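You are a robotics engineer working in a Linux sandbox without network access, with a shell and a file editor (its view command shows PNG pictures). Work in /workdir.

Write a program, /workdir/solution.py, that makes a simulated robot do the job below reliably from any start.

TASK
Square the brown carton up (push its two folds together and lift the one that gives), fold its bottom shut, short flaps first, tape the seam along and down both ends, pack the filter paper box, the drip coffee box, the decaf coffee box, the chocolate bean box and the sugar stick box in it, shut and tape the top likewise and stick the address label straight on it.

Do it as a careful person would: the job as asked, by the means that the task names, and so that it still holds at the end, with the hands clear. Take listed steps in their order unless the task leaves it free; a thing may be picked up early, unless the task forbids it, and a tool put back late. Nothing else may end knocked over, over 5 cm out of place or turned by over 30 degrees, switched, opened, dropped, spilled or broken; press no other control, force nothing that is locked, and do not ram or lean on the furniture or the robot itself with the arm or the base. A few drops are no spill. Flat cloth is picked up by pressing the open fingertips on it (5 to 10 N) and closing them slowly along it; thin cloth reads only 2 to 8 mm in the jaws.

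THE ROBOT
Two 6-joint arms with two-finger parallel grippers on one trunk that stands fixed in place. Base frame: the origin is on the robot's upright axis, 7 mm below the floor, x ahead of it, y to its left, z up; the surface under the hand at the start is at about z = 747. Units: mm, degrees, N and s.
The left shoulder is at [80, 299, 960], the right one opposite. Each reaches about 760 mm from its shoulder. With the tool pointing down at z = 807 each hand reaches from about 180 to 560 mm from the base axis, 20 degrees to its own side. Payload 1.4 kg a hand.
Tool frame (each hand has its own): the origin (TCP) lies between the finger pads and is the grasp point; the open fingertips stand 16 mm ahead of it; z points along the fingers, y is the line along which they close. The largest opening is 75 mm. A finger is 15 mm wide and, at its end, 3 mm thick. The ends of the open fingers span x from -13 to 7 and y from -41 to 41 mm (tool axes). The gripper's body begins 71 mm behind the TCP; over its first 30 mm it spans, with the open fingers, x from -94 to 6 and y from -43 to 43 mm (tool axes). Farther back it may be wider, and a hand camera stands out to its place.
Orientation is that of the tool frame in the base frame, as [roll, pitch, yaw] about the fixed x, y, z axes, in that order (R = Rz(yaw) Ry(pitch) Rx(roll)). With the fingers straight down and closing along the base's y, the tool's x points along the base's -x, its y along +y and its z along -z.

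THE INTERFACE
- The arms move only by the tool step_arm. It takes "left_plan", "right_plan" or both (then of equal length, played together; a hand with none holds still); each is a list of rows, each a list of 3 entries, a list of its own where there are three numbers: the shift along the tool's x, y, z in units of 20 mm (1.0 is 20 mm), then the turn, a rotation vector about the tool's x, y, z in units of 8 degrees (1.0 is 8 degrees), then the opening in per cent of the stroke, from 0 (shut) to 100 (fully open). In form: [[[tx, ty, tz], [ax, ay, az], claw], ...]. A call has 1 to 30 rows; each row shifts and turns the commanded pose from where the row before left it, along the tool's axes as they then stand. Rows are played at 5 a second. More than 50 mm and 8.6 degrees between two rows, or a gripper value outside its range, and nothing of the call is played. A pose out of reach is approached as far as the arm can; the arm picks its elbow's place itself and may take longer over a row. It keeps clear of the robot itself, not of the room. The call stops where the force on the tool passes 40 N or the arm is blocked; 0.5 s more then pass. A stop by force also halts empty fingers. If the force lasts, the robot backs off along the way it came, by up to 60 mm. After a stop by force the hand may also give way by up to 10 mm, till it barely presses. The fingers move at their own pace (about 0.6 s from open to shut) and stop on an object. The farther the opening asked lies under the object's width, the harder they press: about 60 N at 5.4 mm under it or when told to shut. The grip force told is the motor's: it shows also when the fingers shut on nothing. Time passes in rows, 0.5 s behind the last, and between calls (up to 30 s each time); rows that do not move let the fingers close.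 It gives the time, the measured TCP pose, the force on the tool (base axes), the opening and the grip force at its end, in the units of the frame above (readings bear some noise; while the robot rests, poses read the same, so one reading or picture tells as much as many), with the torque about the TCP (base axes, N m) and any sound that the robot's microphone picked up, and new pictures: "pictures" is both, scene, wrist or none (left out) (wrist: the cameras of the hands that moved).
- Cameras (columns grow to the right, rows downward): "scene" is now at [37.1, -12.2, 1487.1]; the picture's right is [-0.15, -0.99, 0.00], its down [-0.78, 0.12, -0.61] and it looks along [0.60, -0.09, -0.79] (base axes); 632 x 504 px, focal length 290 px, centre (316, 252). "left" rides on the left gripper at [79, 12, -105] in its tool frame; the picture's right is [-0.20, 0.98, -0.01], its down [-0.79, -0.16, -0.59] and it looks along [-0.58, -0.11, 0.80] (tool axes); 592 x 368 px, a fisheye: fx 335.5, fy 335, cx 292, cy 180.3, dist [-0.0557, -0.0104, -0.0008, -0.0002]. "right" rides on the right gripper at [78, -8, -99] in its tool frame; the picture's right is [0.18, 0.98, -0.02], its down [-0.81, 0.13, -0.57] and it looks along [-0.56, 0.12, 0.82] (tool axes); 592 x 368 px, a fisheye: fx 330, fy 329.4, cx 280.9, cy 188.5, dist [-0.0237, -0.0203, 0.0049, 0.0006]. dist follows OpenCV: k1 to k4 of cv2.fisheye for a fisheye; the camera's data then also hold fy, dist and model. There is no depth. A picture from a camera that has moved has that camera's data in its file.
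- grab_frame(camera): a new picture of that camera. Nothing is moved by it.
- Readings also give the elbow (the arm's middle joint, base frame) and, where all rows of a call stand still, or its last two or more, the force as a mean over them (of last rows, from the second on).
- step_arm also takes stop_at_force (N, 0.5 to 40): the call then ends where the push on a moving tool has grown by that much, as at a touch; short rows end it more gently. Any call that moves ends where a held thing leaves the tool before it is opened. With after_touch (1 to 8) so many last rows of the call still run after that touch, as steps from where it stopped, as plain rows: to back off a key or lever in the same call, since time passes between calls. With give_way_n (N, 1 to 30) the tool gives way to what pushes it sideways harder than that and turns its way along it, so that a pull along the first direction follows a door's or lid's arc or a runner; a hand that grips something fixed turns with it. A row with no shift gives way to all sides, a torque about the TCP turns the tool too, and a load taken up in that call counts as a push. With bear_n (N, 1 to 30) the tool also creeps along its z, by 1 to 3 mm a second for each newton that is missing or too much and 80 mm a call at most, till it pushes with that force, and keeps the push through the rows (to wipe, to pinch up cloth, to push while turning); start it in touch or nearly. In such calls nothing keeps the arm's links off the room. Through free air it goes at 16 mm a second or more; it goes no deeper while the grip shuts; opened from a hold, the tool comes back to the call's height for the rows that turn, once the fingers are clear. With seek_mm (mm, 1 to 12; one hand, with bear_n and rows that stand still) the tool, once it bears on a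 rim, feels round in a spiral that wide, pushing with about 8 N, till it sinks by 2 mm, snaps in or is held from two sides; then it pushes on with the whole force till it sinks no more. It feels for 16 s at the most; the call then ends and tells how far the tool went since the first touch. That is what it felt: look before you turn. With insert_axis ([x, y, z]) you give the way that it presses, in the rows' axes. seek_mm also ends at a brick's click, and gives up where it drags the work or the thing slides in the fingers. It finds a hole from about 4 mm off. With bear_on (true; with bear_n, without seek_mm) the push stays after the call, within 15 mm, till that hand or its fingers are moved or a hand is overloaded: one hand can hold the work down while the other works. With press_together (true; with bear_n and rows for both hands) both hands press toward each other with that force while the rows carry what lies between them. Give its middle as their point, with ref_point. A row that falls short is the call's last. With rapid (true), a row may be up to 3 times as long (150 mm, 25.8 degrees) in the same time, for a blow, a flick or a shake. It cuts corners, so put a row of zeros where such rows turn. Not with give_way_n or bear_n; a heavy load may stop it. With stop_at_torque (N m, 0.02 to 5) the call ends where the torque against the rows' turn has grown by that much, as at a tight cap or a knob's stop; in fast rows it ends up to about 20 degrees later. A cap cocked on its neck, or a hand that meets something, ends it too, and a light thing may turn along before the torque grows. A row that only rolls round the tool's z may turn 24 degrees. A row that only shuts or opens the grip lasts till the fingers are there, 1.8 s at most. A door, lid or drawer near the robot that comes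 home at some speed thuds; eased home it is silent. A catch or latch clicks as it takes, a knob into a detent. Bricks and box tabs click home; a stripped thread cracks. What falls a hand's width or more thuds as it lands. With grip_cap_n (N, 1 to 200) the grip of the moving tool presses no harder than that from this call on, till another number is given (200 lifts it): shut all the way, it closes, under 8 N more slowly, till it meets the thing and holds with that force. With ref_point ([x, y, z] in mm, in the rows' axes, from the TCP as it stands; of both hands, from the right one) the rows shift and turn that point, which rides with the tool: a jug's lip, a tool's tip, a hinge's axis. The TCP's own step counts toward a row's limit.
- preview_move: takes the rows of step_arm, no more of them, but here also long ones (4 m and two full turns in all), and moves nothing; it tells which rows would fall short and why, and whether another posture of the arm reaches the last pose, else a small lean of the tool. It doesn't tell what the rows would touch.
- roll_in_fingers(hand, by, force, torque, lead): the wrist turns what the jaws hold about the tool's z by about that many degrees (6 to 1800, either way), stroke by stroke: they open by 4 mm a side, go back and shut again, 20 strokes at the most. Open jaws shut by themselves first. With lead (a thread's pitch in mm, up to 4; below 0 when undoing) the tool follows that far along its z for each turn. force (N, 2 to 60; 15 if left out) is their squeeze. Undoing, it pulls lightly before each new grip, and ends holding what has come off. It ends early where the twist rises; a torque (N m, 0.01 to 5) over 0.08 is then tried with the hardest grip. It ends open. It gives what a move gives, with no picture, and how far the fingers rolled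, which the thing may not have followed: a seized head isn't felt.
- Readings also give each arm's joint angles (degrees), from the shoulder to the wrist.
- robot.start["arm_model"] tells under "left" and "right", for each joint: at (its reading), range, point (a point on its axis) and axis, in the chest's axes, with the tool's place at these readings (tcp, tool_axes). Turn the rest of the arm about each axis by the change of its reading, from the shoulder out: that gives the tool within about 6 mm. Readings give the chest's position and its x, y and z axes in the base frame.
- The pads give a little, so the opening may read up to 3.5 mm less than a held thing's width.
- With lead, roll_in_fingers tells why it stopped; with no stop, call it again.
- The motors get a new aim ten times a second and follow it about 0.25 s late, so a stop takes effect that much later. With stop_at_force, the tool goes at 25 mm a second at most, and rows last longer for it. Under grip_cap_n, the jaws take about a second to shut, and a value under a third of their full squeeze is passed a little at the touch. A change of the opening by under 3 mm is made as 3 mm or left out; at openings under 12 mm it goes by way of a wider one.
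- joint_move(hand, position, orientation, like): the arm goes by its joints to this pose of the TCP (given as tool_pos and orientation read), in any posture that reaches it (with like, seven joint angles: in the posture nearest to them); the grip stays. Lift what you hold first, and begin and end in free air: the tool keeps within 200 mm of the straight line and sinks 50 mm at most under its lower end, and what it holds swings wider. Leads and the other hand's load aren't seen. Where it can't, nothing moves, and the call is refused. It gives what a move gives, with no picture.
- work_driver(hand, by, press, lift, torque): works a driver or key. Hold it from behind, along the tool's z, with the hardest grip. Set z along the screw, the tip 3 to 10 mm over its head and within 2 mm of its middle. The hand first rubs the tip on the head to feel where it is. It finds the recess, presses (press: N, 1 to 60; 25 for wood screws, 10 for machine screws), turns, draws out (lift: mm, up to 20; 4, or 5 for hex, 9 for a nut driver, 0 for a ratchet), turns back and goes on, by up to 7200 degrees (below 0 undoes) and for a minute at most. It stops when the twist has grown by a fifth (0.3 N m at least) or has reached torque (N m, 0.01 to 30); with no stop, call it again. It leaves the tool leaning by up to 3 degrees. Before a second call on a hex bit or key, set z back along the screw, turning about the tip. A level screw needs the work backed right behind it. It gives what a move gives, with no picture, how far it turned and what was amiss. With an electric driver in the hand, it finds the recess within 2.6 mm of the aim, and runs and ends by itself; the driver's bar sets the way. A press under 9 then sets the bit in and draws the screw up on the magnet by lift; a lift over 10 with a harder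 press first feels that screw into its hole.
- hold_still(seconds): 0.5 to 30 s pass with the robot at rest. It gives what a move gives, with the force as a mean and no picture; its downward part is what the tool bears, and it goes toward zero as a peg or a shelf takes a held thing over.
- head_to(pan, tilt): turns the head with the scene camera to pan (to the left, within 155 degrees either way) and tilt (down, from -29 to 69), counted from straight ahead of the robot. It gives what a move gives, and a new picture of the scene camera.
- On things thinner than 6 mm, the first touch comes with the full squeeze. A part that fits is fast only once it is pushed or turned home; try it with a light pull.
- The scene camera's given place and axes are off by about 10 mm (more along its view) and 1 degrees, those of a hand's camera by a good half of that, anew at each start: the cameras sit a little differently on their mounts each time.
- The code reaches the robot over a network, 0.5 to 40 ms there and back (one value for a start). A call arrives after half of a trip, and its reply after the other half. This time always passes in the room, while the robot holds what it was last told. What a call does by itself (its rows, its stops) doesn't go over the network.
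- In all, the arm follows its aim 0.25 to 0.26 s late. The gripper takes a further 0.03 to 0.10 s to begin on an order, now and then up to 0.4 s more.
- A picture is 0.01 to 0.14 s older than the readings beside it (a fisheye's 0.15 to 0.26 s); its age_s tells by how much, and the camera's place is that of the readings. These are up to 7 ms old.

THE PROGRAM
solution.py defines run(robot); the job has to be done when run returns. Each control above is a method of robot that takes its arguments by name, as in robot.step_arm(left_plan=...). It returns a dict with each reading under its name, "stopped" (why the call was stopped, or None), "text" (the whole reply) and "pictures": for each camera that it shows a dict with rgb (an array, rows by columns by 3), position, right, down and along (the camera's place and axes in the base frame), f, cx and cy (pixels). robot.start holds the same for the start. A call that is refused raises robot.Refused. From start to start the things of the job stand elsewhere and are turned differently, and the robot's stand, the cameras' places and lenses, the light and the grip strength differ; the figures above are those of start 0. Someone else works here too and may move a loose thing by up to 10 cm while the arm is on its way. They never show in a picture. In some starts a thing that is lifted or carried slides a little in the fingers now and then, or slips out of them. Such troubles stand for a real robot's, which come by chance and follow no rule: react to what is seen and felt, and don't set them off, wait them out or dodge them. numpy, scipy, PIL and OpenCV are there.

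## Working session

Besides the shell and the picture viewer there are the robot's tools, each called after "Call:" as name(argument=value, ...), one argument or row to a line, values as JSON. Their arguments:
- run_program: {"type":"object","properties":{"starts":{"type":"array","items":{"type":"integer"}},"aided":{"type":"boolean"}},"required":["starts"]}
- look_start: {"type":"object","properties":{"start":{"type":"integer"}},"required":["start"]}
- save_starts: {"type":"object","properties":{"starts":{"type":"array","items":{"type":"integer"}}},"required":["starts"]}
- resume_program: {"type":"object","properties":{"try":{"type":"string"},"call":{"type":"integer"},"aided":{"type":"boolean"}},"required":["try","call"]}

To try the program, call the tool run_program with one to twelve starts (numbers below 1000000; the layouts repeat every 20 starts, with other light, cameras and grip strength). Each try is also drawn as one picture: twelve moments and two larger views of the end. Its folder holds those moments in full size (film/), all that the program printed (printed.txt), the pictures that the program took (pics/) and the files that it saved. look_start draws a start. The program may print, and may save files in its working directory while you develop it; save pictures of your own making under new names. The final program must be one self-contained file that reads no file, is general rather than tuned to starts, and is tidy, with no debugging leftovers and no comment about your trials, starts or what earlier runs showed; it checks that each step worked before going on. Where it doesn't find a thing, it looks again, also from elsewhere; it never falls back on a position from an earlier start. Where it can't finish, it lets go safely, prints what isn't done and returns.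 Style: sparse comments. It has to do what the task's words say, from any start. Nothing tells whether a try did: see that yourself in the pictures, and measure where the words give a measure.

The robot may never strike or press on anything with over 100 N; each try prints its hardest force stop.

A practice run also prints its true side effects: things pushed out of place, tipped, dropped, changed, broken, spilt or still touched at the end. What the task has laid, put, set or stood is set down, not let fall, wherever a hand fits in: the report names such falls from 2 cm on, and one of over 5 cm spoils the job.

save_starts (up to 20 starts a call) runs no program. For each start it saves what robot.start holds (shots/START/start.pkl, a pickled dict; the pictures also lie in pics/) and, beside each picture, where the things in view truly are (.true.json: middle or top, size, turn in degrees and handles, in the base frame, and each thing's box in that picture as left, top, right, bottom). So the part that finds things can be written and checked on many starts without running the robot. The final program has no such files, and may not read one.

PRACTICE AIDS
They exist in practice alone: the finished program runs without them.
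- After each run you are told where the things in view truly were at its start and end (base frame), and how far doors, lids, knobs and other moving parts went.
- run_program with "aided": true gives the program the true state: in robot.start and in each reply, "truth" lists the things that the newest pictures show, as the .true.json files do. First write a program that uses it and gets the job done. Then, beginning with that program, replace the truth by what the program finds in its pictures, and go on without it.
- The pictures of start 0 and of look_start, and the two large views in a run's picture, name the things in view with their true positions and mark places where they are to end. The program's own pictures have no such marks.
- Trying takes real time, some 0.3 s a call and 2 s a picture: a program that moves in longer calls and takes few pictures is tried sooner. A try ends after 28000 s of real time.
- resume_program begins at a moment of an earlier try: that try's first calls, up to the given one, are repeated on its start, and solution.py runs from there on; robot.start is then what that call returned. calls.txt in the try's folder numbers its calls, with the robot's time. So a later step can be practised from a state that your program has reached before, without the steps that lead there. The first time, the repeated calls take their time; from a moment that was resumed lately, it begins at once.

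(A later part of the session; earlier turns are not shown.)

```bash
cd /workdir && cat src/tape.py
```

```text
GUN_GRIPS = {"right": pose((-47, -18, 0), ry(-15) @ DOWN), "left": pose((-74, -18, 0), ry(-7))}
STEADY = 14.0
MEETING = pose((335, -12, 1190), rz(1) @ ry(14) @ rx(81))


def hold_gun(cell, hand, grip):
    cell.gun_grip = grip
    cell.hold(hand, "gun", moved(inv(grip), GUN_BALLS), GUN_WEIGHT, apply(inv(grip), GUN_MIDDLE))


def grip_gun(cell, hand):
    cell.settle(hand)
    cell.grip(hand, 0, grip_cap_n=200)
    if not 17 < cell.opening(hand) < 27:
        cell.grip(hand, 45)
        raise Trouble("the %s hand missed the tape gun's handle" % hand)


def pick_gun(cell):
    G = see_gun(cell)
    cell.travel("right", raised(G @ GUN_GRIPS["right"], 70), 45, dwell=1)
    found = find_gun_in(cell, cell.look("right"), G)
    confirm(cell, "tape gun", G, alike(G, found))
    note('  gun hover', found is not None and (inv(G) @ found)[:2, 3].round())
    T = (found if alike(G, found) else G) @ GUN_GRIPS["right"]
    cell.move({"right": [raised(T, 45), T]}, speed=60)
    grip_gun(cell, "right")
    hold_gun(cell, "right", GUN_GRIPS["right"])
    del cell.blocks["gun"]
    cell.go("right", raised(T, 100), speed=60)


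def pass_gun(cell, giver, taker):
    cell.travel(giver, MEETING @ cell.gun_grip, speed=120)
    cell.settle(giver)
    cell.travel(taker, MEETING @ GUN_GRIPS[taker] @ pose((0, 0, -75)), 45)
    G = see_held_gun(cell, giver)
    cell.go(taker, G @ GUN_GRIPS[taker] @ pose((0, 0, -45)), speed=100)
    cell.go(taker, G @ GUN_GRIPS[taker], speed=40)
    grip_gun(cell, taker)
    cell.hold(giver)
    hold_gun(cell, taker, GUN_GRIPS[taker])
    cell.move({h: cell.aim(h) for h in HANDS}, dwell=1)
    cell.grip(giver, 45)
    cell.go(giver, pose(-70 * side(giver) * G[:3, 2]) @ cell.aim(giver), speed=60)
    hold_gun(cell, taker, inv(see_held_gun(cell, taker)) @ cell.at(taker))
    cell.rest(giver)


def return_gun(cell):
    home = best_of([cell.gun_home @ pose((x, 0, 0)) for x in (0, 10, 20, 30)],
                   lambda G: ease("right", G @ cell.gun_grip, PALM, Solids(TRUNK)), 12)
    T = home @ cell.gun_grip
    cell.travel("right", raised(T, 90), speed=120)
    cell.go("right", raised(T, 12), speed=60)
    cell.settle("right")
    cell.move({"right": [T, Goal(T, push=-5 * UP, at=cell.arms["right"].load[1])]}, speed=30, dwell=2)
    cell.hold("right")
    cell.go("right", T)
    cell.grip("right", 45)
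    cell.blocks["gun"] = gun_blocks(home)
    cell.go("right", raised(T, 70), speed=80)


class Roller:
    """Leads the tape gun's roller over the carton; s runs along the seam from its middle, z up from the lid."""

    def __init__(self, cell, grip):
        self.cell, self.grip, self.seam = cell, grip, cell.carton.rim @ pose((0, 0, 0), rz(-90))
        self.nose = apply(inv(grip), ROLLER)
        self.drag, self.found, self.lag = np.zeros(3), np.zeros(3), 0.0

    def tool(self, s, z, lean):
        return self.seam @ pose((s, 0, z), ry(lean) @ axes((0, 1, 0), x=-UP)) @ pose(-ROLLER) @ self.grip

    def goal(self, s, z, lean, push):
        return Goal(self.tool(s, z, lean), push=self.seam[:3, :3] @ push, at=self.nose)

    def lead(self, s, z, lean, press=(0, 0, 0), within=4):
        """Presses as asked, wherever the board proves to be; the other ways it adds pull till the roller is there."""
        free, T = np.equal(press, 0), self.tool(s, z, lean)
        self.drag[self.drag * press < 0], self.found[free] = 0, 0
        J = jacobian("left", solve_arm("left", T)[0])
        J = self.seam[:3, :3].T @ (J[:3] + np.cross(J[3:].T, T[:3, :3] @ self.nose / 1000).T)
        give, ways = np.linalg.eigh((1000 * J / np.degrees(STIFFNESS) @ J.T)[np.ix_(free, free)])
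        for _ in range(6):
            aim = vec(s, 0, z) + self.found
            self.drag[~free], self.drag[free] = np.clip(self.drag[~free], -2, 2), ways @ np.clip(self.drag[free] @ ways, -4, 4)
            self.cell.move({"left": self.goal(aim[0], aim[2], lean, press + self.drag)}, speed=40, dwell=1)
            error = aim - apply(inv(self.seam) @ self.cell.at("left"), self.nose)
            note('>', round(s), round(z), *-error.round().astype(int), 'd', *self.drag.round(1), 'f', round(self.found.sum()), 'p', round(np.sum(press), 1), 'r', self.cell.heard.count('rip'))
            self.found[~free] -= error[~free]
            if np.abs(self.found).max() > 24:
                break
            if np.abs(error[free]).max() >= within:
                self.drag[free] += ways @ np.clip(0.8 * error[free] @ ways / (give + 1.5), -1.2, 1.2)
            elif np.abs(error[~free]).sum() < 3:
                return
        if np.abs(error).max() > within + 8 or np.abs(self.found).max() > 24:
            raise Trouble("the tape gun's roller has lost its way on the carton")

    def lay(self, stops, toward, forces, rips):
        """Rolls along these stops, harder each time till the tape has been heard to run without a break."""
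        heard, stops = self.cell.heard, np.array(stops, float)
        rips += heard.count("rip")
        for force in forces:
            snaps = heard.count("snap")
            for stop in stops:
                self.lead(*stop, force * vec(*toward), 6 if abs(stop[0]) > 80 else 10)
            if heard.count("rip") >= rips and heard.count("snap") == snaps:
                return
            stops[0, :2] += 4 * unit(stops[0, :2] - stops[1, :2])
        raise Trouble("the tape does not take on the carton")


def steadying_hold(cell, roller, least):
    """The gun's lean at the last wall, and where the right fingertips can bear on the lid across the left arm."""
    end, balls, options = LONG / 2 + ROLLER_RADIUS, np.vstack([hand_balls(22), moved(inv(roller.grip), GUN_BALLS)]), []
    for lean in range(60, 96, 5):
        goals = [roller.goal(end + ds, z, lean, (f, 0, 0))
                 for ds, z, f in ((-21, 14, 0), (5, 14, 0), (0, -14, -5), (3, -48, -5))]
        value = min(ease("left", g.T, balls, cell.solids("carton", "gun")) for g in goals)
        if value > 8:
            real = [arm_balls("left", solve_arm("left", g.T)[0], balls[24:], whole=True) for g in goals]
            told = [cell.told_balls("left", g) for g in goals]
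            options.append((lean, 3 * value, Solids([], np.vstack(real)), Solids([], np.vstack(told))))
    if not options:
        return None
    rim, fist = cell.carton.rim, hand_balls(0)
    lid = Solids([Block(raised(rim, -50), (WIDE, LONG, 100))])

    def plan(v):
        return options[min(int(v[0]), len(options) - 1)], rim @ tip((v[1], v[2], 0), slant(*v[3:]))

    def score(v):
        (_, value, real, told), T = plan(v)
        q, margin = solve_arm("right", T)
        if margin < 0:
            return margin - 100
        return min(value, 10 * margin, 10 * lid.room(moved(T, fist[16:])),
                   real.room(arm_balls("right", q, fist, whole=True)) + 15,
                   *(told.room(cell.told_balls("right", Goal(T, push=-f * UP))) for f in (0, STEADY)))

    seeds = [(i + 0.5, -28, -28, 45, tilt, 15) for i in range(len(options)) for tilt in (25, 32, 40)]
    value, v = search(score, (0, -60, -80, -40, 0, -180), (len(options), 60, 90, 140, 70, 180), 50, 1200, seeds)
    note('steady', round(value), plan(v)[0][0], v)
    return (plan(v)[0][0], plan(v)[1]) if value > least else None


def hold_lid(cell, y, z, width, force=0):
    return Goal(cell.carton.rim @ tip((6, y, z), rz(-11) @ ry(-2) @ axes(rx(50) @ -UP, x=(0, -1, 0))), width, -force * UP)


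def start_tape(cell, roller):
    """Lays the tape up the first wall and onto the lid, while the right hand holds the flaps shut."""
    end, top = LONG / 2 + ROLLER_RADIUS, ROLLER_RADIUS
    cell.travel("left", roller.tool(-end - 35, -48, 5), speed=120)
    cell.travel("right", hold_lid(cell, -40, 70, 70).T, 70)
    confirm_carton(cell)
    cell.move({"right": [hold_lid(cell, -40, *a) for a in ((40, 70), (25, 62, 8), (15, 55, 11), (3, 48, 18))]},
              speed=30, dwell=3)
    show(cell, 'held')
    shut = gap(cell.at("right"), cell.aim("right"))[0] < 24
    cell.carton.flaps[cell.carton.turns // 2] = (90, 90) if shut else (60, 25)
    set_carton(cell, cell.carton)
    cell.heard.clear()
    try:
        if not shut:
            raise Trouble("the long flaps do not go down under the hand")
        roller.lead(-end - 8, -48, 5)
        roller.lay([(-end, z, 5) for z in (-48, -30, -14)], (1, 0, 0), (4.5, 5.5, 6.5), 2)
        roller.lag = 0.6 * roller.found[0]
        roller.lead(-end - 2, -5, 8, within=10)
        roller.lead(-end - 1, top + 8, 12, within=6)
        roller.lead(roller.lag - 88, top + 8, 16, within=14)
        roller.lay([(s, top, 16) for s in (roller.lag - 98, -72, -50)], -UP, (7.5, 10, 12), 2)
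    except Trouble:
        z = apply(inv(roller.seam) @ cell.aim("left"), roller.nose)[2]
        cell.move({"left": [cell.aim("left"), roller.tool(-end - 30, z + 20, 10), roller.tool(-end - 100, z + 60, 10)]}, speed=60)
        raise
    finally:
        cell.move({"right": [hold_lid(cell, y, z, 48) for y, z in ((-40, 3), (-50, 15), (-110, 45))]}, speed=50)
    cell.rest("right")


def run_tape(cell):
    roller, end, top = Roller(cell, cell.gun_grip), LONG / 2 + ROLLER_RADIUS, ROLLER_RADIUS
    hold = steadying_hold(cell, roller, 28)
    if hold is None:
        raise Trouble("the arms cannot tape the carton where it stands")
    lean, steady = hold
    start_tape(cell, roller)
    roller.lay([(s, top, angle) for s, angle in ((-45, 20), (-15, 26), (20, 32))], -UP, (7.5, 10, 12), 2)
    roller.lay([(s, top, 36) for s in (35, 70, 101 + roller.lag)], -UP, (7.5, 10, 12), 2)
    roller.lead(97, top + 8, 40, within=10)
    roller.lead(102, top + 8, lean, within=8)
    cell.travel("right", raised(steady, 20), 0, speed=120)
    cell.move({"right": [steady, Goal(steady, push=-STEADY * UP)]}, speed=30, dwell=2)
    roller.lead(end + 7, top + 4, lean, within=6)
    roller.lead(end + 7, -11 - roller.lag / 2, lean, within=4)
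    roller.lay([(end, z, lean) for z in (-12 - roller.lag / 2, -33, -52)], (-1, 0, 0), (4.5, 5.5, 7), 2)
    note(len(cell.heard)); show(cell, 'wall')
    roller.lead(end + 6, -45, lean, within=8)
    cell.move({"right": [steady, raised(steady, 20)]}, speed=50)
    cell.rest("right")
    cell.move({"left": [roller.tool(end + 30, -40, 45), roller.tool(end + 60, -35, 10), roller.tool(end + 110, 0, 10)]},
              speed=60)


def seam_is_taped(cell):
    """Tape is much deeper in colour than the board beside it."""
    rim, view = see_carton(cell).rim, cell.look()
    at = view.project(apply(rim, np.array([[(x, y, 0) for y in range(-96, 97, 6)] for x in (0, -50, 50)])))
    depth = cv2.remap(np.abs(chroma(view)[0] - view.white[0]).astype(np.float32), at.astype(np.float32), None, cv2.INTER_LINEAR)
    return np.mean(depth[0] > 1.7 * np.median(depth[1:])) > 0.95
```

```bash
cd /workdir && cat src/main.py src/rig.py src/move.py
```

```text
def working_zone(cell):
    return [Block(spot(cell, 475, 90), (650, 480, 200))]


def make_room(cell):
    find_things(cell)
    goal = squaring_spot(cell)
    for _ in range(4):
        swept = [flat_block(blend(cell.flat, goal, s)) for s in (0.25, 0.5, 0.75, 1)]
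        swept = [Block(b.T, b.size + (45, 45, 200)) for b in swept] + [Block(goal @ pose((0, 140, 0)), (160, 120, 200))]
        if np.all(np.less(gap(cell.flat, goal), (16, 4))):
            break
        clear_boxes(cell, working_zone(cell) + swept, swept)
        drag_flat(cell, goal)
        cell.rest()
        see_flat(cell)
    clear_boxes(cell, working_zone(cell) + swept)


def square_carton(cell):
    if cell.carton is None or find_flat_in(cell, cell.look()) is not None:
        cell.carton = None
        make_room(cell)
        square_up(cell)
        cell.rest()
    if abs(see_carton(cell).shear) > 30:
        raise Trouble("the carton does not stay open")


def turn_bottom_up(cell):
    roll_carton(cell, 1)


def turn_top_up(cell):
    roll_carton(cell, 3)
    clear_boxes(cell, working_zone(cell))


def pack_boxes(cell):
    for name in BOXES:
        if name not in cell.packed:
            to_bench(cell, BENCH, lambda: cell.packed and packing_plan(cell, cell.carton, name)[0] > 6)
            pack_box(cell, name)


def tape_seam(cell):
    end = cell.carton.turns // 2
    if cell.carton.flaps[end, 1] < 45:
        (fold_bottom, fold_top)[end](cell)
    if not cell.taped[end]:
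        to_bench(cell, (BENCH, SEALING)[end], lambda: steadying_hold(cell, Roller(cell, GUN_GRIPS["left"]), 42))
        pick_gun(cell)
        pass_gun(cell, "right", "left")
        run_tape(cell)
        cell.taped[end] = True
        free_hands(cell)
    cell.taped[end] = seam_is_taped(cell)
    if not cell.taped[end]:
        raise Trouble("the tape does not cover the seam")


def free_hands(cell):
    """Puts back whatever the hands hold, and parks them."""
    for hand, name in cell.holding.items():
        if name != "label" and cell.opening(hand) < 8:
            if name and cell.carton and np.abs(apply(inv(cell.carton.place), cell.at(hand)[:3, 3])[:2]).max() < LONG:
                cell.lost_over_carton = name
            cell.hold(hand)
            if cell.arms[hand].width < 8:
                cell.go(hand, cell.aim(hand), 20, dwell=3)
    if cell.holding["left"] == "gun":
        cell.rest("right")
        pass_gun(cell, "left", "right")
    if cell.holding["right"] == "gun":
        cell.rest("left")
        return_gun(cell)
    for hand, name in cell.holding.items():
        if name in BOXES:
            put_back(cell, hand)
    cell.rest()


STEPS = [("look the table over", get_ready), ("make room", make_room), ("square the carton", square_carton),
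         ("turn its bottom up", turn_bottom_up), ("fold the bottom", fold_bottom), ("tape the bottom", tape_seam),
         ("turn it top up", turn_top_up), ("pack the boxes", pack_boxes), ("fold the top", fold_top),
         ("tape the top", tape_seam), ("stick the label on", stick_label)]


def persist(cell, step, tries=7):
    done = False
    for attempt in range(tries + 1):
        try:
            if attempt:
                free_hands(cell)
            if not done and attempt < tries:
                step(cell)
                done = True
                free_hands(cell)
            return done
        except Trouble as trouble:
            print("Trouble: %s." % trouble)
            note('TROUBLE', trouble, where())
    return False


def run(robot):
    cell = Cell(robot)
    for i, (_, step) in enumerate(STEPS):
        if not persist(cell, step):
            persist(cell, lambda _: [put_back(cell, h) for h in HANDS if cell.holding[h] == "label"], 2)
            print("Not done: %s." % ", ".join(name for name, _ in STEPS[i:]))
            return
    print("The carton is packed, taped and labelled.")


class Trouble(Exception):
    pass


def reading(reply, hand):
    R = Rotation.from_euler("xyz", reply[hand + "_orientation"], degrees=True).as_matrix()
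    return FOOTING[hand] @ pose(reply[hand + "_tool_pos"], R)


def gap(A, B):
    return np.linalg.norm(B[:3, 3] - A[:3, 3]), np.linalg.norm(logr(A[:3, :3].T @ B[:3, :3]))


def nudge(a):
    return pose(a[:3], rotv(a[3:6]))


DOWN = axes((0, 0, -1), x=(-1, 0, 0))
STIFFNESS = np.radians([80.0, 80.0, 80.0, 10.0, 10.0, 10.0])
FRICTION = vec(0.33, 0.85, 0.6, 0.55, 0.55, 0.6)
SAG = vec(0, 0.1, 0.02, 0.35, 0.4, 0.3)
BACKLASH = vec(0.17, 0.04, 0, 0.04, 0.07, 0.05)
STROKE = 75.0


def droop(hand, q):
    weight = vec(0, 0, -10)
    lever = chain(hand, q)[-1][:3, :3] @ vec(-0.035, 0, -0.1)
    return SAG * (jacobian(hand, q).T @ np.r_[weight, np.cross(lever, weight)])


class Arm:
    """One arm: its calibration, and what it was last told."""

    def __init__(self, hand, reply):
        self.hand = hand
        self.mount = inv(reading(reply, hand)) @ View(reply["pictures"][hand]).T
        self.sent = reading(reply, hand)
        self.q = solve_arm(hand, self.sent)[0]
        self.heading = np.zeros(6)
        self.trim = np.zeros(6)
        self.push = np.zeros(6)
        self.load = (0.0, np.zeros(3))
        self.width = min(STROKE, reply[hand + "_opening"])

    def true_pose(self, q):
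        return chain(self.hand, q + ZERO[self.hand] + droop(self.hand, q) - BACKLASH * self.heading)[-1]

    @property
    def aim(self):
        return chain(self.hand, self.q + ZERO[self.hand] + droop(self.hand, self.q))[-1]

    def motor_angles(self, T):
        q, margin = solve_arm(self.hand, T)
        if margin < -3:
            raise Trouble("the %s hand cannot reach %s" % (self.hand, T[:3, 3].round()))
        return q - ZERO[self.hand] - droop(self.hand, q)

    def strain(self, q, T, push):
        lift = self.load[0] * UP
        return jacobian(self.hand, q).T @ (push + np.r_[lift, np.cross(T[:3, :3] @ self.load[1] / 1000, lift)]) / STIFFNESS

    def strained(self, goal):
        q = solve_arm(self.hand, goal.T)[0]
        return q + self.strain(q, goal.T, goal.push) - ZERO[self.hand]

    def rows(self, T, width, push):
        """Rows toward true pose T, led so as to beat the joints' friction and to push as asked."""
        q = self.motor_angles(T)
        self.heading = np.clip(self.heading + 5 * (q - self.q), -1, 1)
        self.trim *= np.exp(-np.abs(q - self.q) / 3)
        self.q, self.width, self.push = q, width, push
        lead = (FRICTION + BACKLASH) * self.heading + self.trim + self.strain(q, T, push)
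        q = np.clip(q + lead, LIMITS[:, 0] + 0.3, LIMITS[:, 1] - 0.3)
        q[2] = max(q[2], FORE_BEND + 8)
        return chain(self.hand, q)[-1]


class Rig:
    def __init__(self, robot):
        self.robot = robot
        self.last = robot.start
        self.arms = {h: Arm(h, robot.start) for h in HANDS}
        self.head, self.gaze = np.eye(4), None
        self.white = {}
        self.heard = []

    def call(self, name, **kw):
        reply = getattr(self.robot, name)(**kw)
        for line in reply["text"].splitlines():
            if line.startswith("heard: "):
                self.heard += line[7:].split(", ")
        if "left_tool_pos" in reply:
            self.last = reply
        return reply

    def joints(self, hand):
        return solve_arm(hand, reading(self.last, hand))[0]

    def at(self, hand):
        return self.arms[hand].true_pose(self.joints(hand))

    def aim(self, hand):
        return self.arms[hand].aim

    def opening(self, hand):
        return self.last[hand + "_opening"]

    def play(self, paths, **kw):
        """paths: for each hand a list of (true pose, opening in mm, wrench), all of one length."""
        goals = {h: [(self.arms[h].rows(*step), step[1]) for step in path] for h, path in paths.items()}
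        marks = {h: [(self.arms[h].sent, None)] for h in paths}
        for i in range(len(next(iter(paths.values())))):
            spans = [gap(marks[h][-1][0], goals[h][i][0]) for h in paths]
            n = max(1, math.ceil(max(max(d / 49, a / 8.4) for d, a in spans)))
            for h in paths:
                A, (B, width) = marks[h][-1][0], goals[h][i]
                marks[h] += [(blend(A, B, (k + 1) / n), width) for k in range(n)]
        total = len(next(iter(marks.values()))) - 1
        size = math.ceil(total / math.ceil(total / 30))
        for first in range(0, total, size):
            plans = {}
            for h in paths:
                part = marks[h][first:first + size + 1]
                steps = [(inv(A) @ B, width) for (A, _), (B, width) in zip(part, part[1:])]
                plans[h + "_plan"] = [[(D[:3, 3] / 20).tolist(), (logr(D[:3, :3]) / 8).tolist(),
                                       float(np.clip(100 * width / STROKE, 0, 100))] for D, width in steps]
                self.arms[h].sent = part[-1][0]
            try:
                reply = self.call("step_arm", **plans, **kw)
            except self.robot.Refused as refusal:
                reply = {"stopped": str(refusal)}
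            if reply["stopped"] or "out of reach" in reply["text"]:
                for h in paths:
                    self.resync(h)
                if reply["stopped"] or max(map(float, re.findall(r"short by ([\d.]+) mm", reply["text"])), default=99) > 10:
                    for h in paths:
                        self.arms[h].q, self.arms[h].trim, self.arms[h].push = self.joints(h), np.zeros(6), np.zeros(6)
                    raise Trouble(reply["stopped"] or "an arm fell short of its goal")

    def resync(self, hand):
        """Makes the robot's commanded pose known again."""
        self.arms[hand].sent = reading(self.last, hand)
        try:
            self.call("joint_move", hand=hand, position=list(self.last[hand + "_tool_pos"]),
                      orientation=list(self.last[hand + "_orientation"]), like=list(self.last[hand + "_joint angles"]))
        except self.robot.Refused as refusal:
            print("The %s arm keeps its last aim: %s" % (hand, refusal))

    def leg(self, hand, A, B, speed, joints):
        d, a = gap(A, B)
        n = max(1, math.ceil(max(5 * d / speed, a / min(7.5, max(2.5, speed / 12)))))
        if not joints:
            return n, lambda s: blend(A, B, s)
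        qa, qb = solve_arm(hand, A)[0], solve_arm(hand, B)[0]
        return math.ceil(1.1 * n), lambda s: chain(hand, qa + s * (qb - qa))[-1]

    def move(self, goals, speed=150, joints=False, dwell=0, **kw):
        """goals: for each hand a list of Goal; the hands pass their goals together."""
        goals = {h: [g if isinstance(g, Goal) else Goal(g) for g in (G if isinstance(G, list) else [G])]
                 for h, G in goals.items()}
        now = {h: (self.aim(h), self.arms[h].width, self.arms[h].push) for h in goals}
        paths = {h: [] for h in goals}
        for i in range(max(map(len, goals.values()))):
            stage = {h: G[min(i, len(G) - 1)] for h, G in goals.items()}
            pace = min([g.speed for g in stage.values() if g.speed] or [speed])
            for h, g in stage.items():
                self.arms[h].motor_angles(g.T)
            legs = {h: self.leg(h, now[h][0], g.T, pace, joints) for h, g in stage.items()}
            n = max([k for k, _ in legs.values()]
                    + [math.ceil(np.linalg.norm((g.push - now[h][2])[:3]) / 4) for h, g in stage.items()])
            for h, g in stage.items():
                _, width, push = now[h]
                width = width if g.width is None else g.width
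                paths[h] += [(legs[h][1](s), width, push + s * (g.push - push)) for s in np.arange(1, n + 1) / n]
                now[h] = (g.T, width, g.push)
        for h, path in paths.items():
            path += path[-1:] * dwell
            for T, _, _ in path:
                if solve_arm(h, T)[1] < -3:
                    raise Trouble("the %s hand cannot pass %s" % (h, T[:3, 3].round()))
        return self.play(paths, **kw)

    def go(self, hand, T, width=None, push=None, **kw):
        return self.move({hand: Goal(T, width, push)}, **kw)

    def grip(self, hand, width, **kw):
        arm = self.arms[hand]
        return self.play({hand: [(arm.aim, width, arm.push)] * (8 if kw else 4)}, **kw)

    def settle(self, *hands, within=1.2, tries=3):
        for _ in range(tries):
            off = [h for h in hands if gap(self.at(h), self.aim(h))[0] > within]
            if not off:
                break
            for h in off:
                arm = self.arms[h]
                error = arm.q + BACKLASH * arm.heading - self.joints(h)
                far = np.abs(error) > 0.1
                flip = far & (np.sign(error) * arm.heading < 0.9)
                arm.trim = np.clip(np.where(flip, 0, arm.trim + 0.8 * error * far), -2, 2)
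                arm.heading = np.where(far, np.sign(error), arm.heading)
            self.play({h: [(self.aim(h), self.arms[h].width, self.arms[h].push)] for h in off})

    def look(self, camera="scene", gaze=(0, 56)):
        if camera == "scene" and gaze != self.gaze:
            self.call("head_to", pan=gaze[0], tilt=gaze[1])
            self.gaze = gaze
        view = View(self.call("grab_frame", camera=camera)["pictures"][camera])
        view.camera, view.white = camera, self.white.get(camera)
        if camera == "scene":
            view.given = view.T
            view.T = view.T @ self.head
        else:
            view.q, view.heading = self.joints(camera), self.arms[camera].heading.copy()
            view.T = self.at(camera) @ self.arms[camera].mount
        view.hands = {h: (solve_arm(h, self.at(h))[0], self.opening(h)) for h in HANDS}
        return view


class Goal:
    """A true tool pose, an opening, and a force (base axes) to exert at a point (tool axes)."""

    def __init__(self, T, width=None, push=None, speed=None, at=(0, 0, 14)):
        self.T, self.width, self.speed = T, width, speed
        self.push = np.zeros(6) if push is None else np.r_[push, np.cross(T[:3, :3] @ at / 1000, push)]


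BENCH, FOLDING, SEALING = (462, 135, -2), (460, 115, 5), (485, 100, -6)


def spot(cell, x, y, yaw=0):
    return pose((x, y, cell.table), rz(yaw))


def together(cell, stages, **kw):
    return cell.move({h: [stage[h] for stage in stages] for h in HANDS}, **kw)


def carton_path(before, after, steps):
    """Poses of the carton's body on its way, each with the angle that it has rolled over its far lower edge."""
    rolled, way = after.turns - before.turns, []
    A, B = before.place @ pose((rolled * after.height, 0, 0)), after.place @ pose((-rolled * before.height, 0, 0))
    for s in np.linspace(0, 1, steps + 1):
        lift, angle = rolled * np.interp(s, (0, 0.55, 0.75), (8, 10, 14 if after.turns == 1 else 1)), 90 * rolled * s
        edge = blend(A, B, min(1, s + 0.6 * rolled * s)) @ pose((0, 0, lift), ry(angle))
        way.append((edge @ inv(A) @ before.body, angle))
    return [(before.body, 0)] + way + [(after.body, 90 * rolled)]


def fist_on(hand, after, v, K, angle, off=0):
    """A fist on an end wall, level enough not to skid. Set off from each other, the fists keep a loose carton square."""
    s, facing = side(hand), axes(UP, x=np.cross(K[:3, 1], UP))
    x, z, spun = {1: (10 * s, -35, 52), 2: (52, 11, 32), 3: (-8, 39, 40)}[after.turns]
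    spin = v[2] - s * min(angle, spun)
    return tip(apply(K, (x, s * (LONG / 2 + off), z)), facing @ rz(s * v[0]) @ rx(s * v[1]) @ axes((0, -s, 0), x=UP) @ rz(spin))


def fist_plan(cell, hand, before, after):
    fist, solids, path = hand_balls(0), cell.solids("carton"), carton_path(before, after, 3)
    marks = path + [(*path[0], 22), (*path[-1], 22)]

    def score(v):
        wall = Solids([Block(before.body, (400, LONG, 400))]).room(moved(fist_on(hand, after, v, *path[0]), fist[10:]))
        room = [ease(hand, fist_on(hand, after, v, *mark), fist, solids) for mark in marks]
        return min(20, 4 * wall, *room) - abs(v[0] - 20) / 3 - abs(v[1] - 3) / 3

    value, v = search(score, (5, -5, -180), (35, 13, 180), 18, 60)
    note('  fist', hand, round(value), v.round())
    if value < -15:
        raise Trouble("the %s hand cannot get at the carton's end" % hand)
    return v


def move_carton(cell, after):
    """Slides the carton, or gives it a quarter roll, between both fists."""
    before, force = cell.carton, 6 + len(cell.packed)
    pull = 0.3 * len(cell.packed) * unit(after.place[:3, 3] - before.place[:3, 3] + UP / 1000)
    styles, path = {h: fist_plan(cell, h, before, after) for h in HANDS}, carton_path(before, after, 10)

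    def stage(mark, off=0, push=0, pull=0):
        return {h: Goal(fist_on(h, after, styles[h], *mark, off), 0, pull - push * side(h) * mark[0][:3, 1]) for h in HANDS}

    for h in HANDS:
        cell.travel(h, stage(path[0], 22)[h].T, 0)
    confirm_carton(cell)
    cell.settle(*HANDS)
    together(cell, [stage(path[0]), stage(path[0], 0, force)], speed=40, dwell=2)
    together(cell, [stage(mark, 0, force, pull) for mark in path[:-1]], speed=50, dwell=2)
    show(cell, 'moved')
    together(cell, [stage(path[-1], 0, force, -UP)], speed=30, dwell=2)
    together(cell, [stage(path[-1]), stage(path[-1], 22)], speed=40)
    show(cell, '>let go')
    set_carton(cell, after)


def roll_carton(cell, turns):
    """Rolls the carton on, away from the robot, till it has made so many quarter turns."""
    def room(after):
        outline = moved(inv(carton.body), carton.block.balls(50))
        return min(cell.solids("carton", "table").room(moved(K, outline)) for K, _ in carton_path(carton, after, 6)[2:])

    for _ in range(6):
        cell.rest()
        carton = see_carton(cell, (0, -1, 1))
        if carton.turns >= turns:
            break
        places = [spot(cell, *(BENCH if carton.turns else FOLDING)) @ pose((-back, 0, 0)) for back in (0, 30, 60)]
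        move_carton(cell, best_of([carton.at(place, 1) for place in places], room, 12))
    if carton.turns != turns:
        raise Trouble("the carton does not come to stand the right way up")


def to_bench(cell, where=BENCH, good=lambda: False):
    bench, slack = spot(cell, *where), (15, 4, 15) if where == FOLDING else (9, 3, 15)
    for attempt in range(4):
        cell.rest()
        carton = see_carton(cell)
        if attempt == 3 or np.all(np.less((*gap(carton.place, bench), abs(carton.shear)), slack)) or good():
            return
        move_carton(cell, carton.at(bench))
```

```bash
cd /workdir && ./lg 080 241 5 | head -40; echo ======; ./lg 080 233 5 | head -40; echo =====; ./lg 080 19 5 | head -70
```

```text
STEP 5 tape the bottom call 249 t 458 12:16 cpu 64
carton@250 1 [462 115] 9 off [-2 5] 1 shear 0 [90 55] err [-2 -3] -1
moved t=477 l[448 261 905] e[-3 -3 0] F[-1 3 1] o0 r[464 6 905] e[2 0 2] F[2 -5 -1] o0 C[389 134 866] y-91 t90 bbf=52 fbf=52 lbf=98 rbf=101 
carton@265 1 [467 131] 0 off [5 -4] 2 shear 0 [90 55] err [0 0] 1
 gun hover [-3 -1]
 !call 275 stopped in row 4 (right hand): the held thing left the tool; the commanded pose is now the heard: thud
TROUBLE stopped in row 4 (right hand): the held thing left the tool tape_seam:2523 pass_gun:1776 travel:840 move:383
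carton@280 1 [466 131] 0 off [-1 0] 0 shear 0 [90 55] err [-1 1] 1
 gun hover [-2 -1]
 held [0 0 0 0 0 0] 0.0
TROUBLE the tape gun is not seen in the right hand tape_seam:2523 pass_gun:1779 see_held_gun:1345
carton@305 1 [466 131] 0 off [0 0] 0 shear 0 [90 55] err [-1 1] 1
 gun hover [-5 -1]
 held [0 0 0 0 0 0] 0.0
TROUBLE the tape gun is not seen in the right hand tape_seam:2523 pass_gun:1779 see_held_gun:1345
carton@332 1 [466 131] 0 off [0 0] 0 shear 0 [90 55] err [-1 1] 1
 gun hover [-2 0]
 held [0 0 0 0 0 0] 0.0
TROUBLE the tape gun is not seen in the right hand tape_seam:2523 pass_gun:1779 see_held_gun:1345
GAVE UP
======
STEP 5 tape the bottom call 253 t 493 12:16 cpu 63
carton@254 1 [458 119] 6 off [-4 8] 1 shear 0 [90 55] err [-1 -3] -2
steady 19 65 [1.4 -45.4 -47.8 46 34.4 34.2]
moved t=513 l[450 264 906] e[-1 0 -1] F[-1 3 0] o0 r[462 7 905] e[0 1 -1] F[1 -4 -1] o0 C[387 136 867] y-90 t90 bbf=53 fbf=52 lbf=99 rbf=101 
carton@269 1 [464 133] 0 off [2 -2] 2 shear 0 [90 55] err [0 2] 1
 gun hover [-2 -2]
 held [-0.4 -2.2 -2.1 -1.5 -1.1 -1.5] 0.91
 held [4.3 -0.4 2.8 -1.1 0.7 -3.1] 0.97
steady 47 95 [7.1 -14.6 -44 31.5 36.9 3]
held t=584 l[461 305 1093] e[0 2 0] F[-1 0 0] o22 r[463 82 927] e[-5 1 -8] F[0 0 18] o48 C[387 136 867] y-91 t90 bbf=89 bw=88 fbf=91 lbf=99 rbf=101 
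14
wall t=650 l[464 -206 882] e[2 0 3] F[-1 -2 1] o22 r[442 83 932] e[1 -1 -3] F[-1 -1 14] o0 C[389 138 867] y-90 t90 bbf=90 bw=88 fbf=91 lbf=99 rbf=101 
 !call 340 stopped in row 6 (left hand): the held thing left the tool; the commanded pose is now the heard: snap, thud
TROUBLE stopped in row 6 (left hand): the held thing left the tool tape_seam:2524 run_tape:1948 move:383 play:2629
carton@346 1 [472 331] 7 off [8 198] 7 shear 0 [90 90] err [-4 -1] 2
steady -21 95 [7.2 -37.4 -44 56.6 57.3 3]
TROUBLE the carton is not where it was tape_seam:2521 to_bench:1479 move_carton:1444 confirm_carton:1294
carton@354 1 [472 340] 4 off [2 9] -3 shear 0 [90 90] err [0 3] 1
steady 1 65 [1.7 -60 -43.8 12.9 70 154.1]
moved t=729 l[445 263 907] e[-3 1 -1] F[0 6 -1] o0 r[464 7 911] e[3 1 6] F[0 -3 1] o0 C[387 137 868] y-93 t90 bbf=90 bw=88 fbf=90 lbf=99 rbf=101 
carton@370 1 [464 139] -4 off [1 4] -2 shear 0 [90 90] err [0 2] 0
TROUBLE the tape gun is nowhere to be seen tape_seam:2522 pick_gun:1762 see_gun:1322 look_for:1267
carton@384 1 [464 140] -4 off [0 0] 0 shear 0 [90 90] err [1 2] 0
TROUBLE the tape gun is nowhere to be seen tape_seam:2522 pick_gun:1762 see_gun:1322 look_for:1267
GAVE UP
=====
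STEP 5 tape the bottom call 268 t 521 12:17 cpu 81
carton@269 1 [461 119] 9 off [0 6] 1 shear 0 [90 55] err [-1 -4] -1
moved t=540 l[450 262 916] e[-1 -2 1] F[-2 3 0] o0 r[464 7 917] e[2 0 3] F[2 -6 -2] o0 C[389 134 876] y-90 t90 bbf=53 fbf=53 lbf=100 rbf=101 
carton@284 1 [465 132] 0 off [3 -3] 2 shear 0 [90 55] err [0 1] 1
 gun hover [0 -2]
 held [1.5 -1.1 -0.9 0 -1.2 -0.7] 0.93
 held [1.7 -1.5 2.6 -2.8 0.1 -2.7] 0.99
steady 43 95 [8 -21.8 -34 46.8 39.7 13.5]
held t=612 l[463 302 1099] e[0 -2 1] F[-2 0 -4] o22 r[461 79 936] e[-7 -1 -6] F[0 0 18] o48 C[389 135 876] y-90 t90 bbf=90 bw=88 fbf=91 lbf=100 rbf=10
TROUBLE the tape does not take on the carton tape_seam:2524 run_tape:1934 start_tape:1913 lay:1855
 held [1.3 1.5 -0.5 -1 2 1.1] 0.99
 held [0 0 0 0 0 0] 0.0
TROUBLE the tape gun is not seen in the right hand free_hands:2543 pass_gun:1788 see_held_gun:1345
carton@365 1 [464 126] -1 off [-1 -6] -1 shear 0 [90 90] err [-2 -4] -1
 gun hover [-2 -1]
 held [1 -1 -0.6 -3.1 -1.3 -1.5] 0.92
 held [1.6 -0.7 2.7 -2.6 2.1 -2.9] 0.99
steady 45 95 [7.5 -30.4 -45.1 34.9 35.9 -3.6]
held t=754 l[467 297 1100] e[1 0 2] F[0 0 -3] o22 r[462 75 936] e[-5 1 -6] F[1 0 18] o48 C[388 133 876] y-90 t90 bbf=89 bw=92 fbf=91 lbf=99 rbf=101 
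 !call 424 heard: snap
17
wall t=834 l[454 -213 892] e[1 1 4] F[-1 -2 -3] o22 r[429 80 940] e[4 3 -1] F[1 1 15] o0 C[391 139 876] y-88 t90 bbf=91 bw=92 fbf=91 lbf=99 rbf=100 
 !call 448 heard: snap
 held [7.9 -0.5 1.5 -0.6 0.4 0.9] 0.99
 held [0 0 0 0 0 0] 0.0
TROUBLE the tape gun is not seen in the right hand tape_seam:2526 free_hands:2543 pass_gun:1788 see_held_gun:1345
carton@477 1 [467 136] 1 off [3 9] 2 shear 0 [90 90] err [-1 -5] -1
STEP 6 turn it top up call 478 t 898 12:27 cpu 96
carton@479 1 [467 136] 1 off [0 0] 0 shear 0 [90 90] err [-1 -5] -1
moved t=920 l[449 264 887] e[-1 0 2] F[-1 4 0] o0 r[444 8 890] e[2 1 6] F[-1 -5 1] o0 C[461 137 905] y-89 t180 bbf=91 bw=92 fbf=91 rbf=99 
carton@493 2 [462 131] 0 off [0 -4] 2 shear 0 [0 0] err [-1 -4] 0 tilt 180
moved t=954 l[453 265 853] e[0 1 6] F[-1 4 2] o0 r[446 7 849] e[2 0 4] F[-1 -6 2] o0 C[536 139 802] y-91 t90 bw=92 lbf=98 rbf=98 
carton@508 3 [461 133] 0 off [-1 -2] 2 shear 0 [0 0] err [1 -3] 1
left []
STEP 7 pack the boxes call 511 t 970 12:29 cpu 108
carton@512 3 [460 133] -1 off [0 0] -1 shear 0 [1 1] err [0 -3] 0
pack filter 6 [39 -8.6] 6
 hover [2 1] 1 1.0
 filte [1 1 -2] 0 tilt 1 
in t=1000 l[460 149 788] e[1 1 2] F[-1 -1 1] o54 C[537 138 802] y-91 t90 bbf=90 bw=92 fbf=90 lbf=92 rbf=98 
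 filte [2 55 22] 89 tilt 2 
carton@530 3 [461 133] 0 off [1 0] 1 shear 0 [1 1] err [1 -3] 1
pack drip 9 [13.2 39.7] 9
 hover [-35 -41] -11 0.87
TROUBLE the drip is not where it was pack_boxes:2513 pack_box:2241 take_box:2034 confirm_box:1309
carton@535 3 [459 133] 0 off [-2 0] 0 shear 0 [-2 -1] err [-1 -3] 1
pack drip 8 [15.8 41.4] 8
 hover [0 2] 0 0.99
 drip [2 2 -3] 0 tilt 2 
in t=1054 l[446 59 792] e[3 -3 6] F[2 0 1] o51 C[537 138 802] y-92 t90 bbf=90 bw=92 fbf=90 lbf=92 rbf=92 
 drip [-15 -57 28] -89 tilt 2 
shove 3 [27.7 7.3 0]
stop 26 [54.4 58.7 107.9]
down t=1074 l[483 85 790] e[-2 0 0] F[1 1 0] o0 r[369 67 818] e[0 -1 -1] F[-1 -1 1] o0 C[539 139 802] y-91 t90 bbf=90 bw=92 fbf=90 rbf=91 
 drip [-12 -57 27] -89 tilt 1 
shoved t=1076 l[443 86 786] e[3 0 0] F[2 1 0] o0 r[370 67 817] e[1 -1 -2] F[-3 0 0] o0 C[537 143 802] y-90 t90 bbf=90 bw=92 fbf=90 lbf=91 rbf=91 
 drip [-46 -58 27] -88 tilt 1 
 drip [-46 -58 27] -88 tilt 1 
carton@571 3 [459 135] 2 off [0 2] 2 shear 0 [0 0] err [-1 -5] 2
pack decaf 8 [13 39.7] 8
 hover [-1 1] 0 0.99
 decaf [1 1 -1] 1 tilt 1 
in t=1133 l[483 66 790] e[4 -1 5] F[1 0 0] o51 C[537 142 802] y-90 t90 bbf=90 bw=92 fbf=90 lbf=90 rbf=90 
 decaf [20 -57 26] 89
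carton@593 3 [461 135] 2 off [1 0] 0 shear 0 [0 -1] err [0 -3] 1
pack chocolate 9 [16.3 -14.4] 9
 hover [-2 0] 0 1.0
 choco [0 2 -3] 1
in t=1174 l[460 166 811] e[0 3 3] F[2 -1 -1] o48 C[538 142 802] y-89 t90 bbf=90 bw=92 fbf=90 lbf=90 rbf=90 
 choco [1 51 51] -90
```

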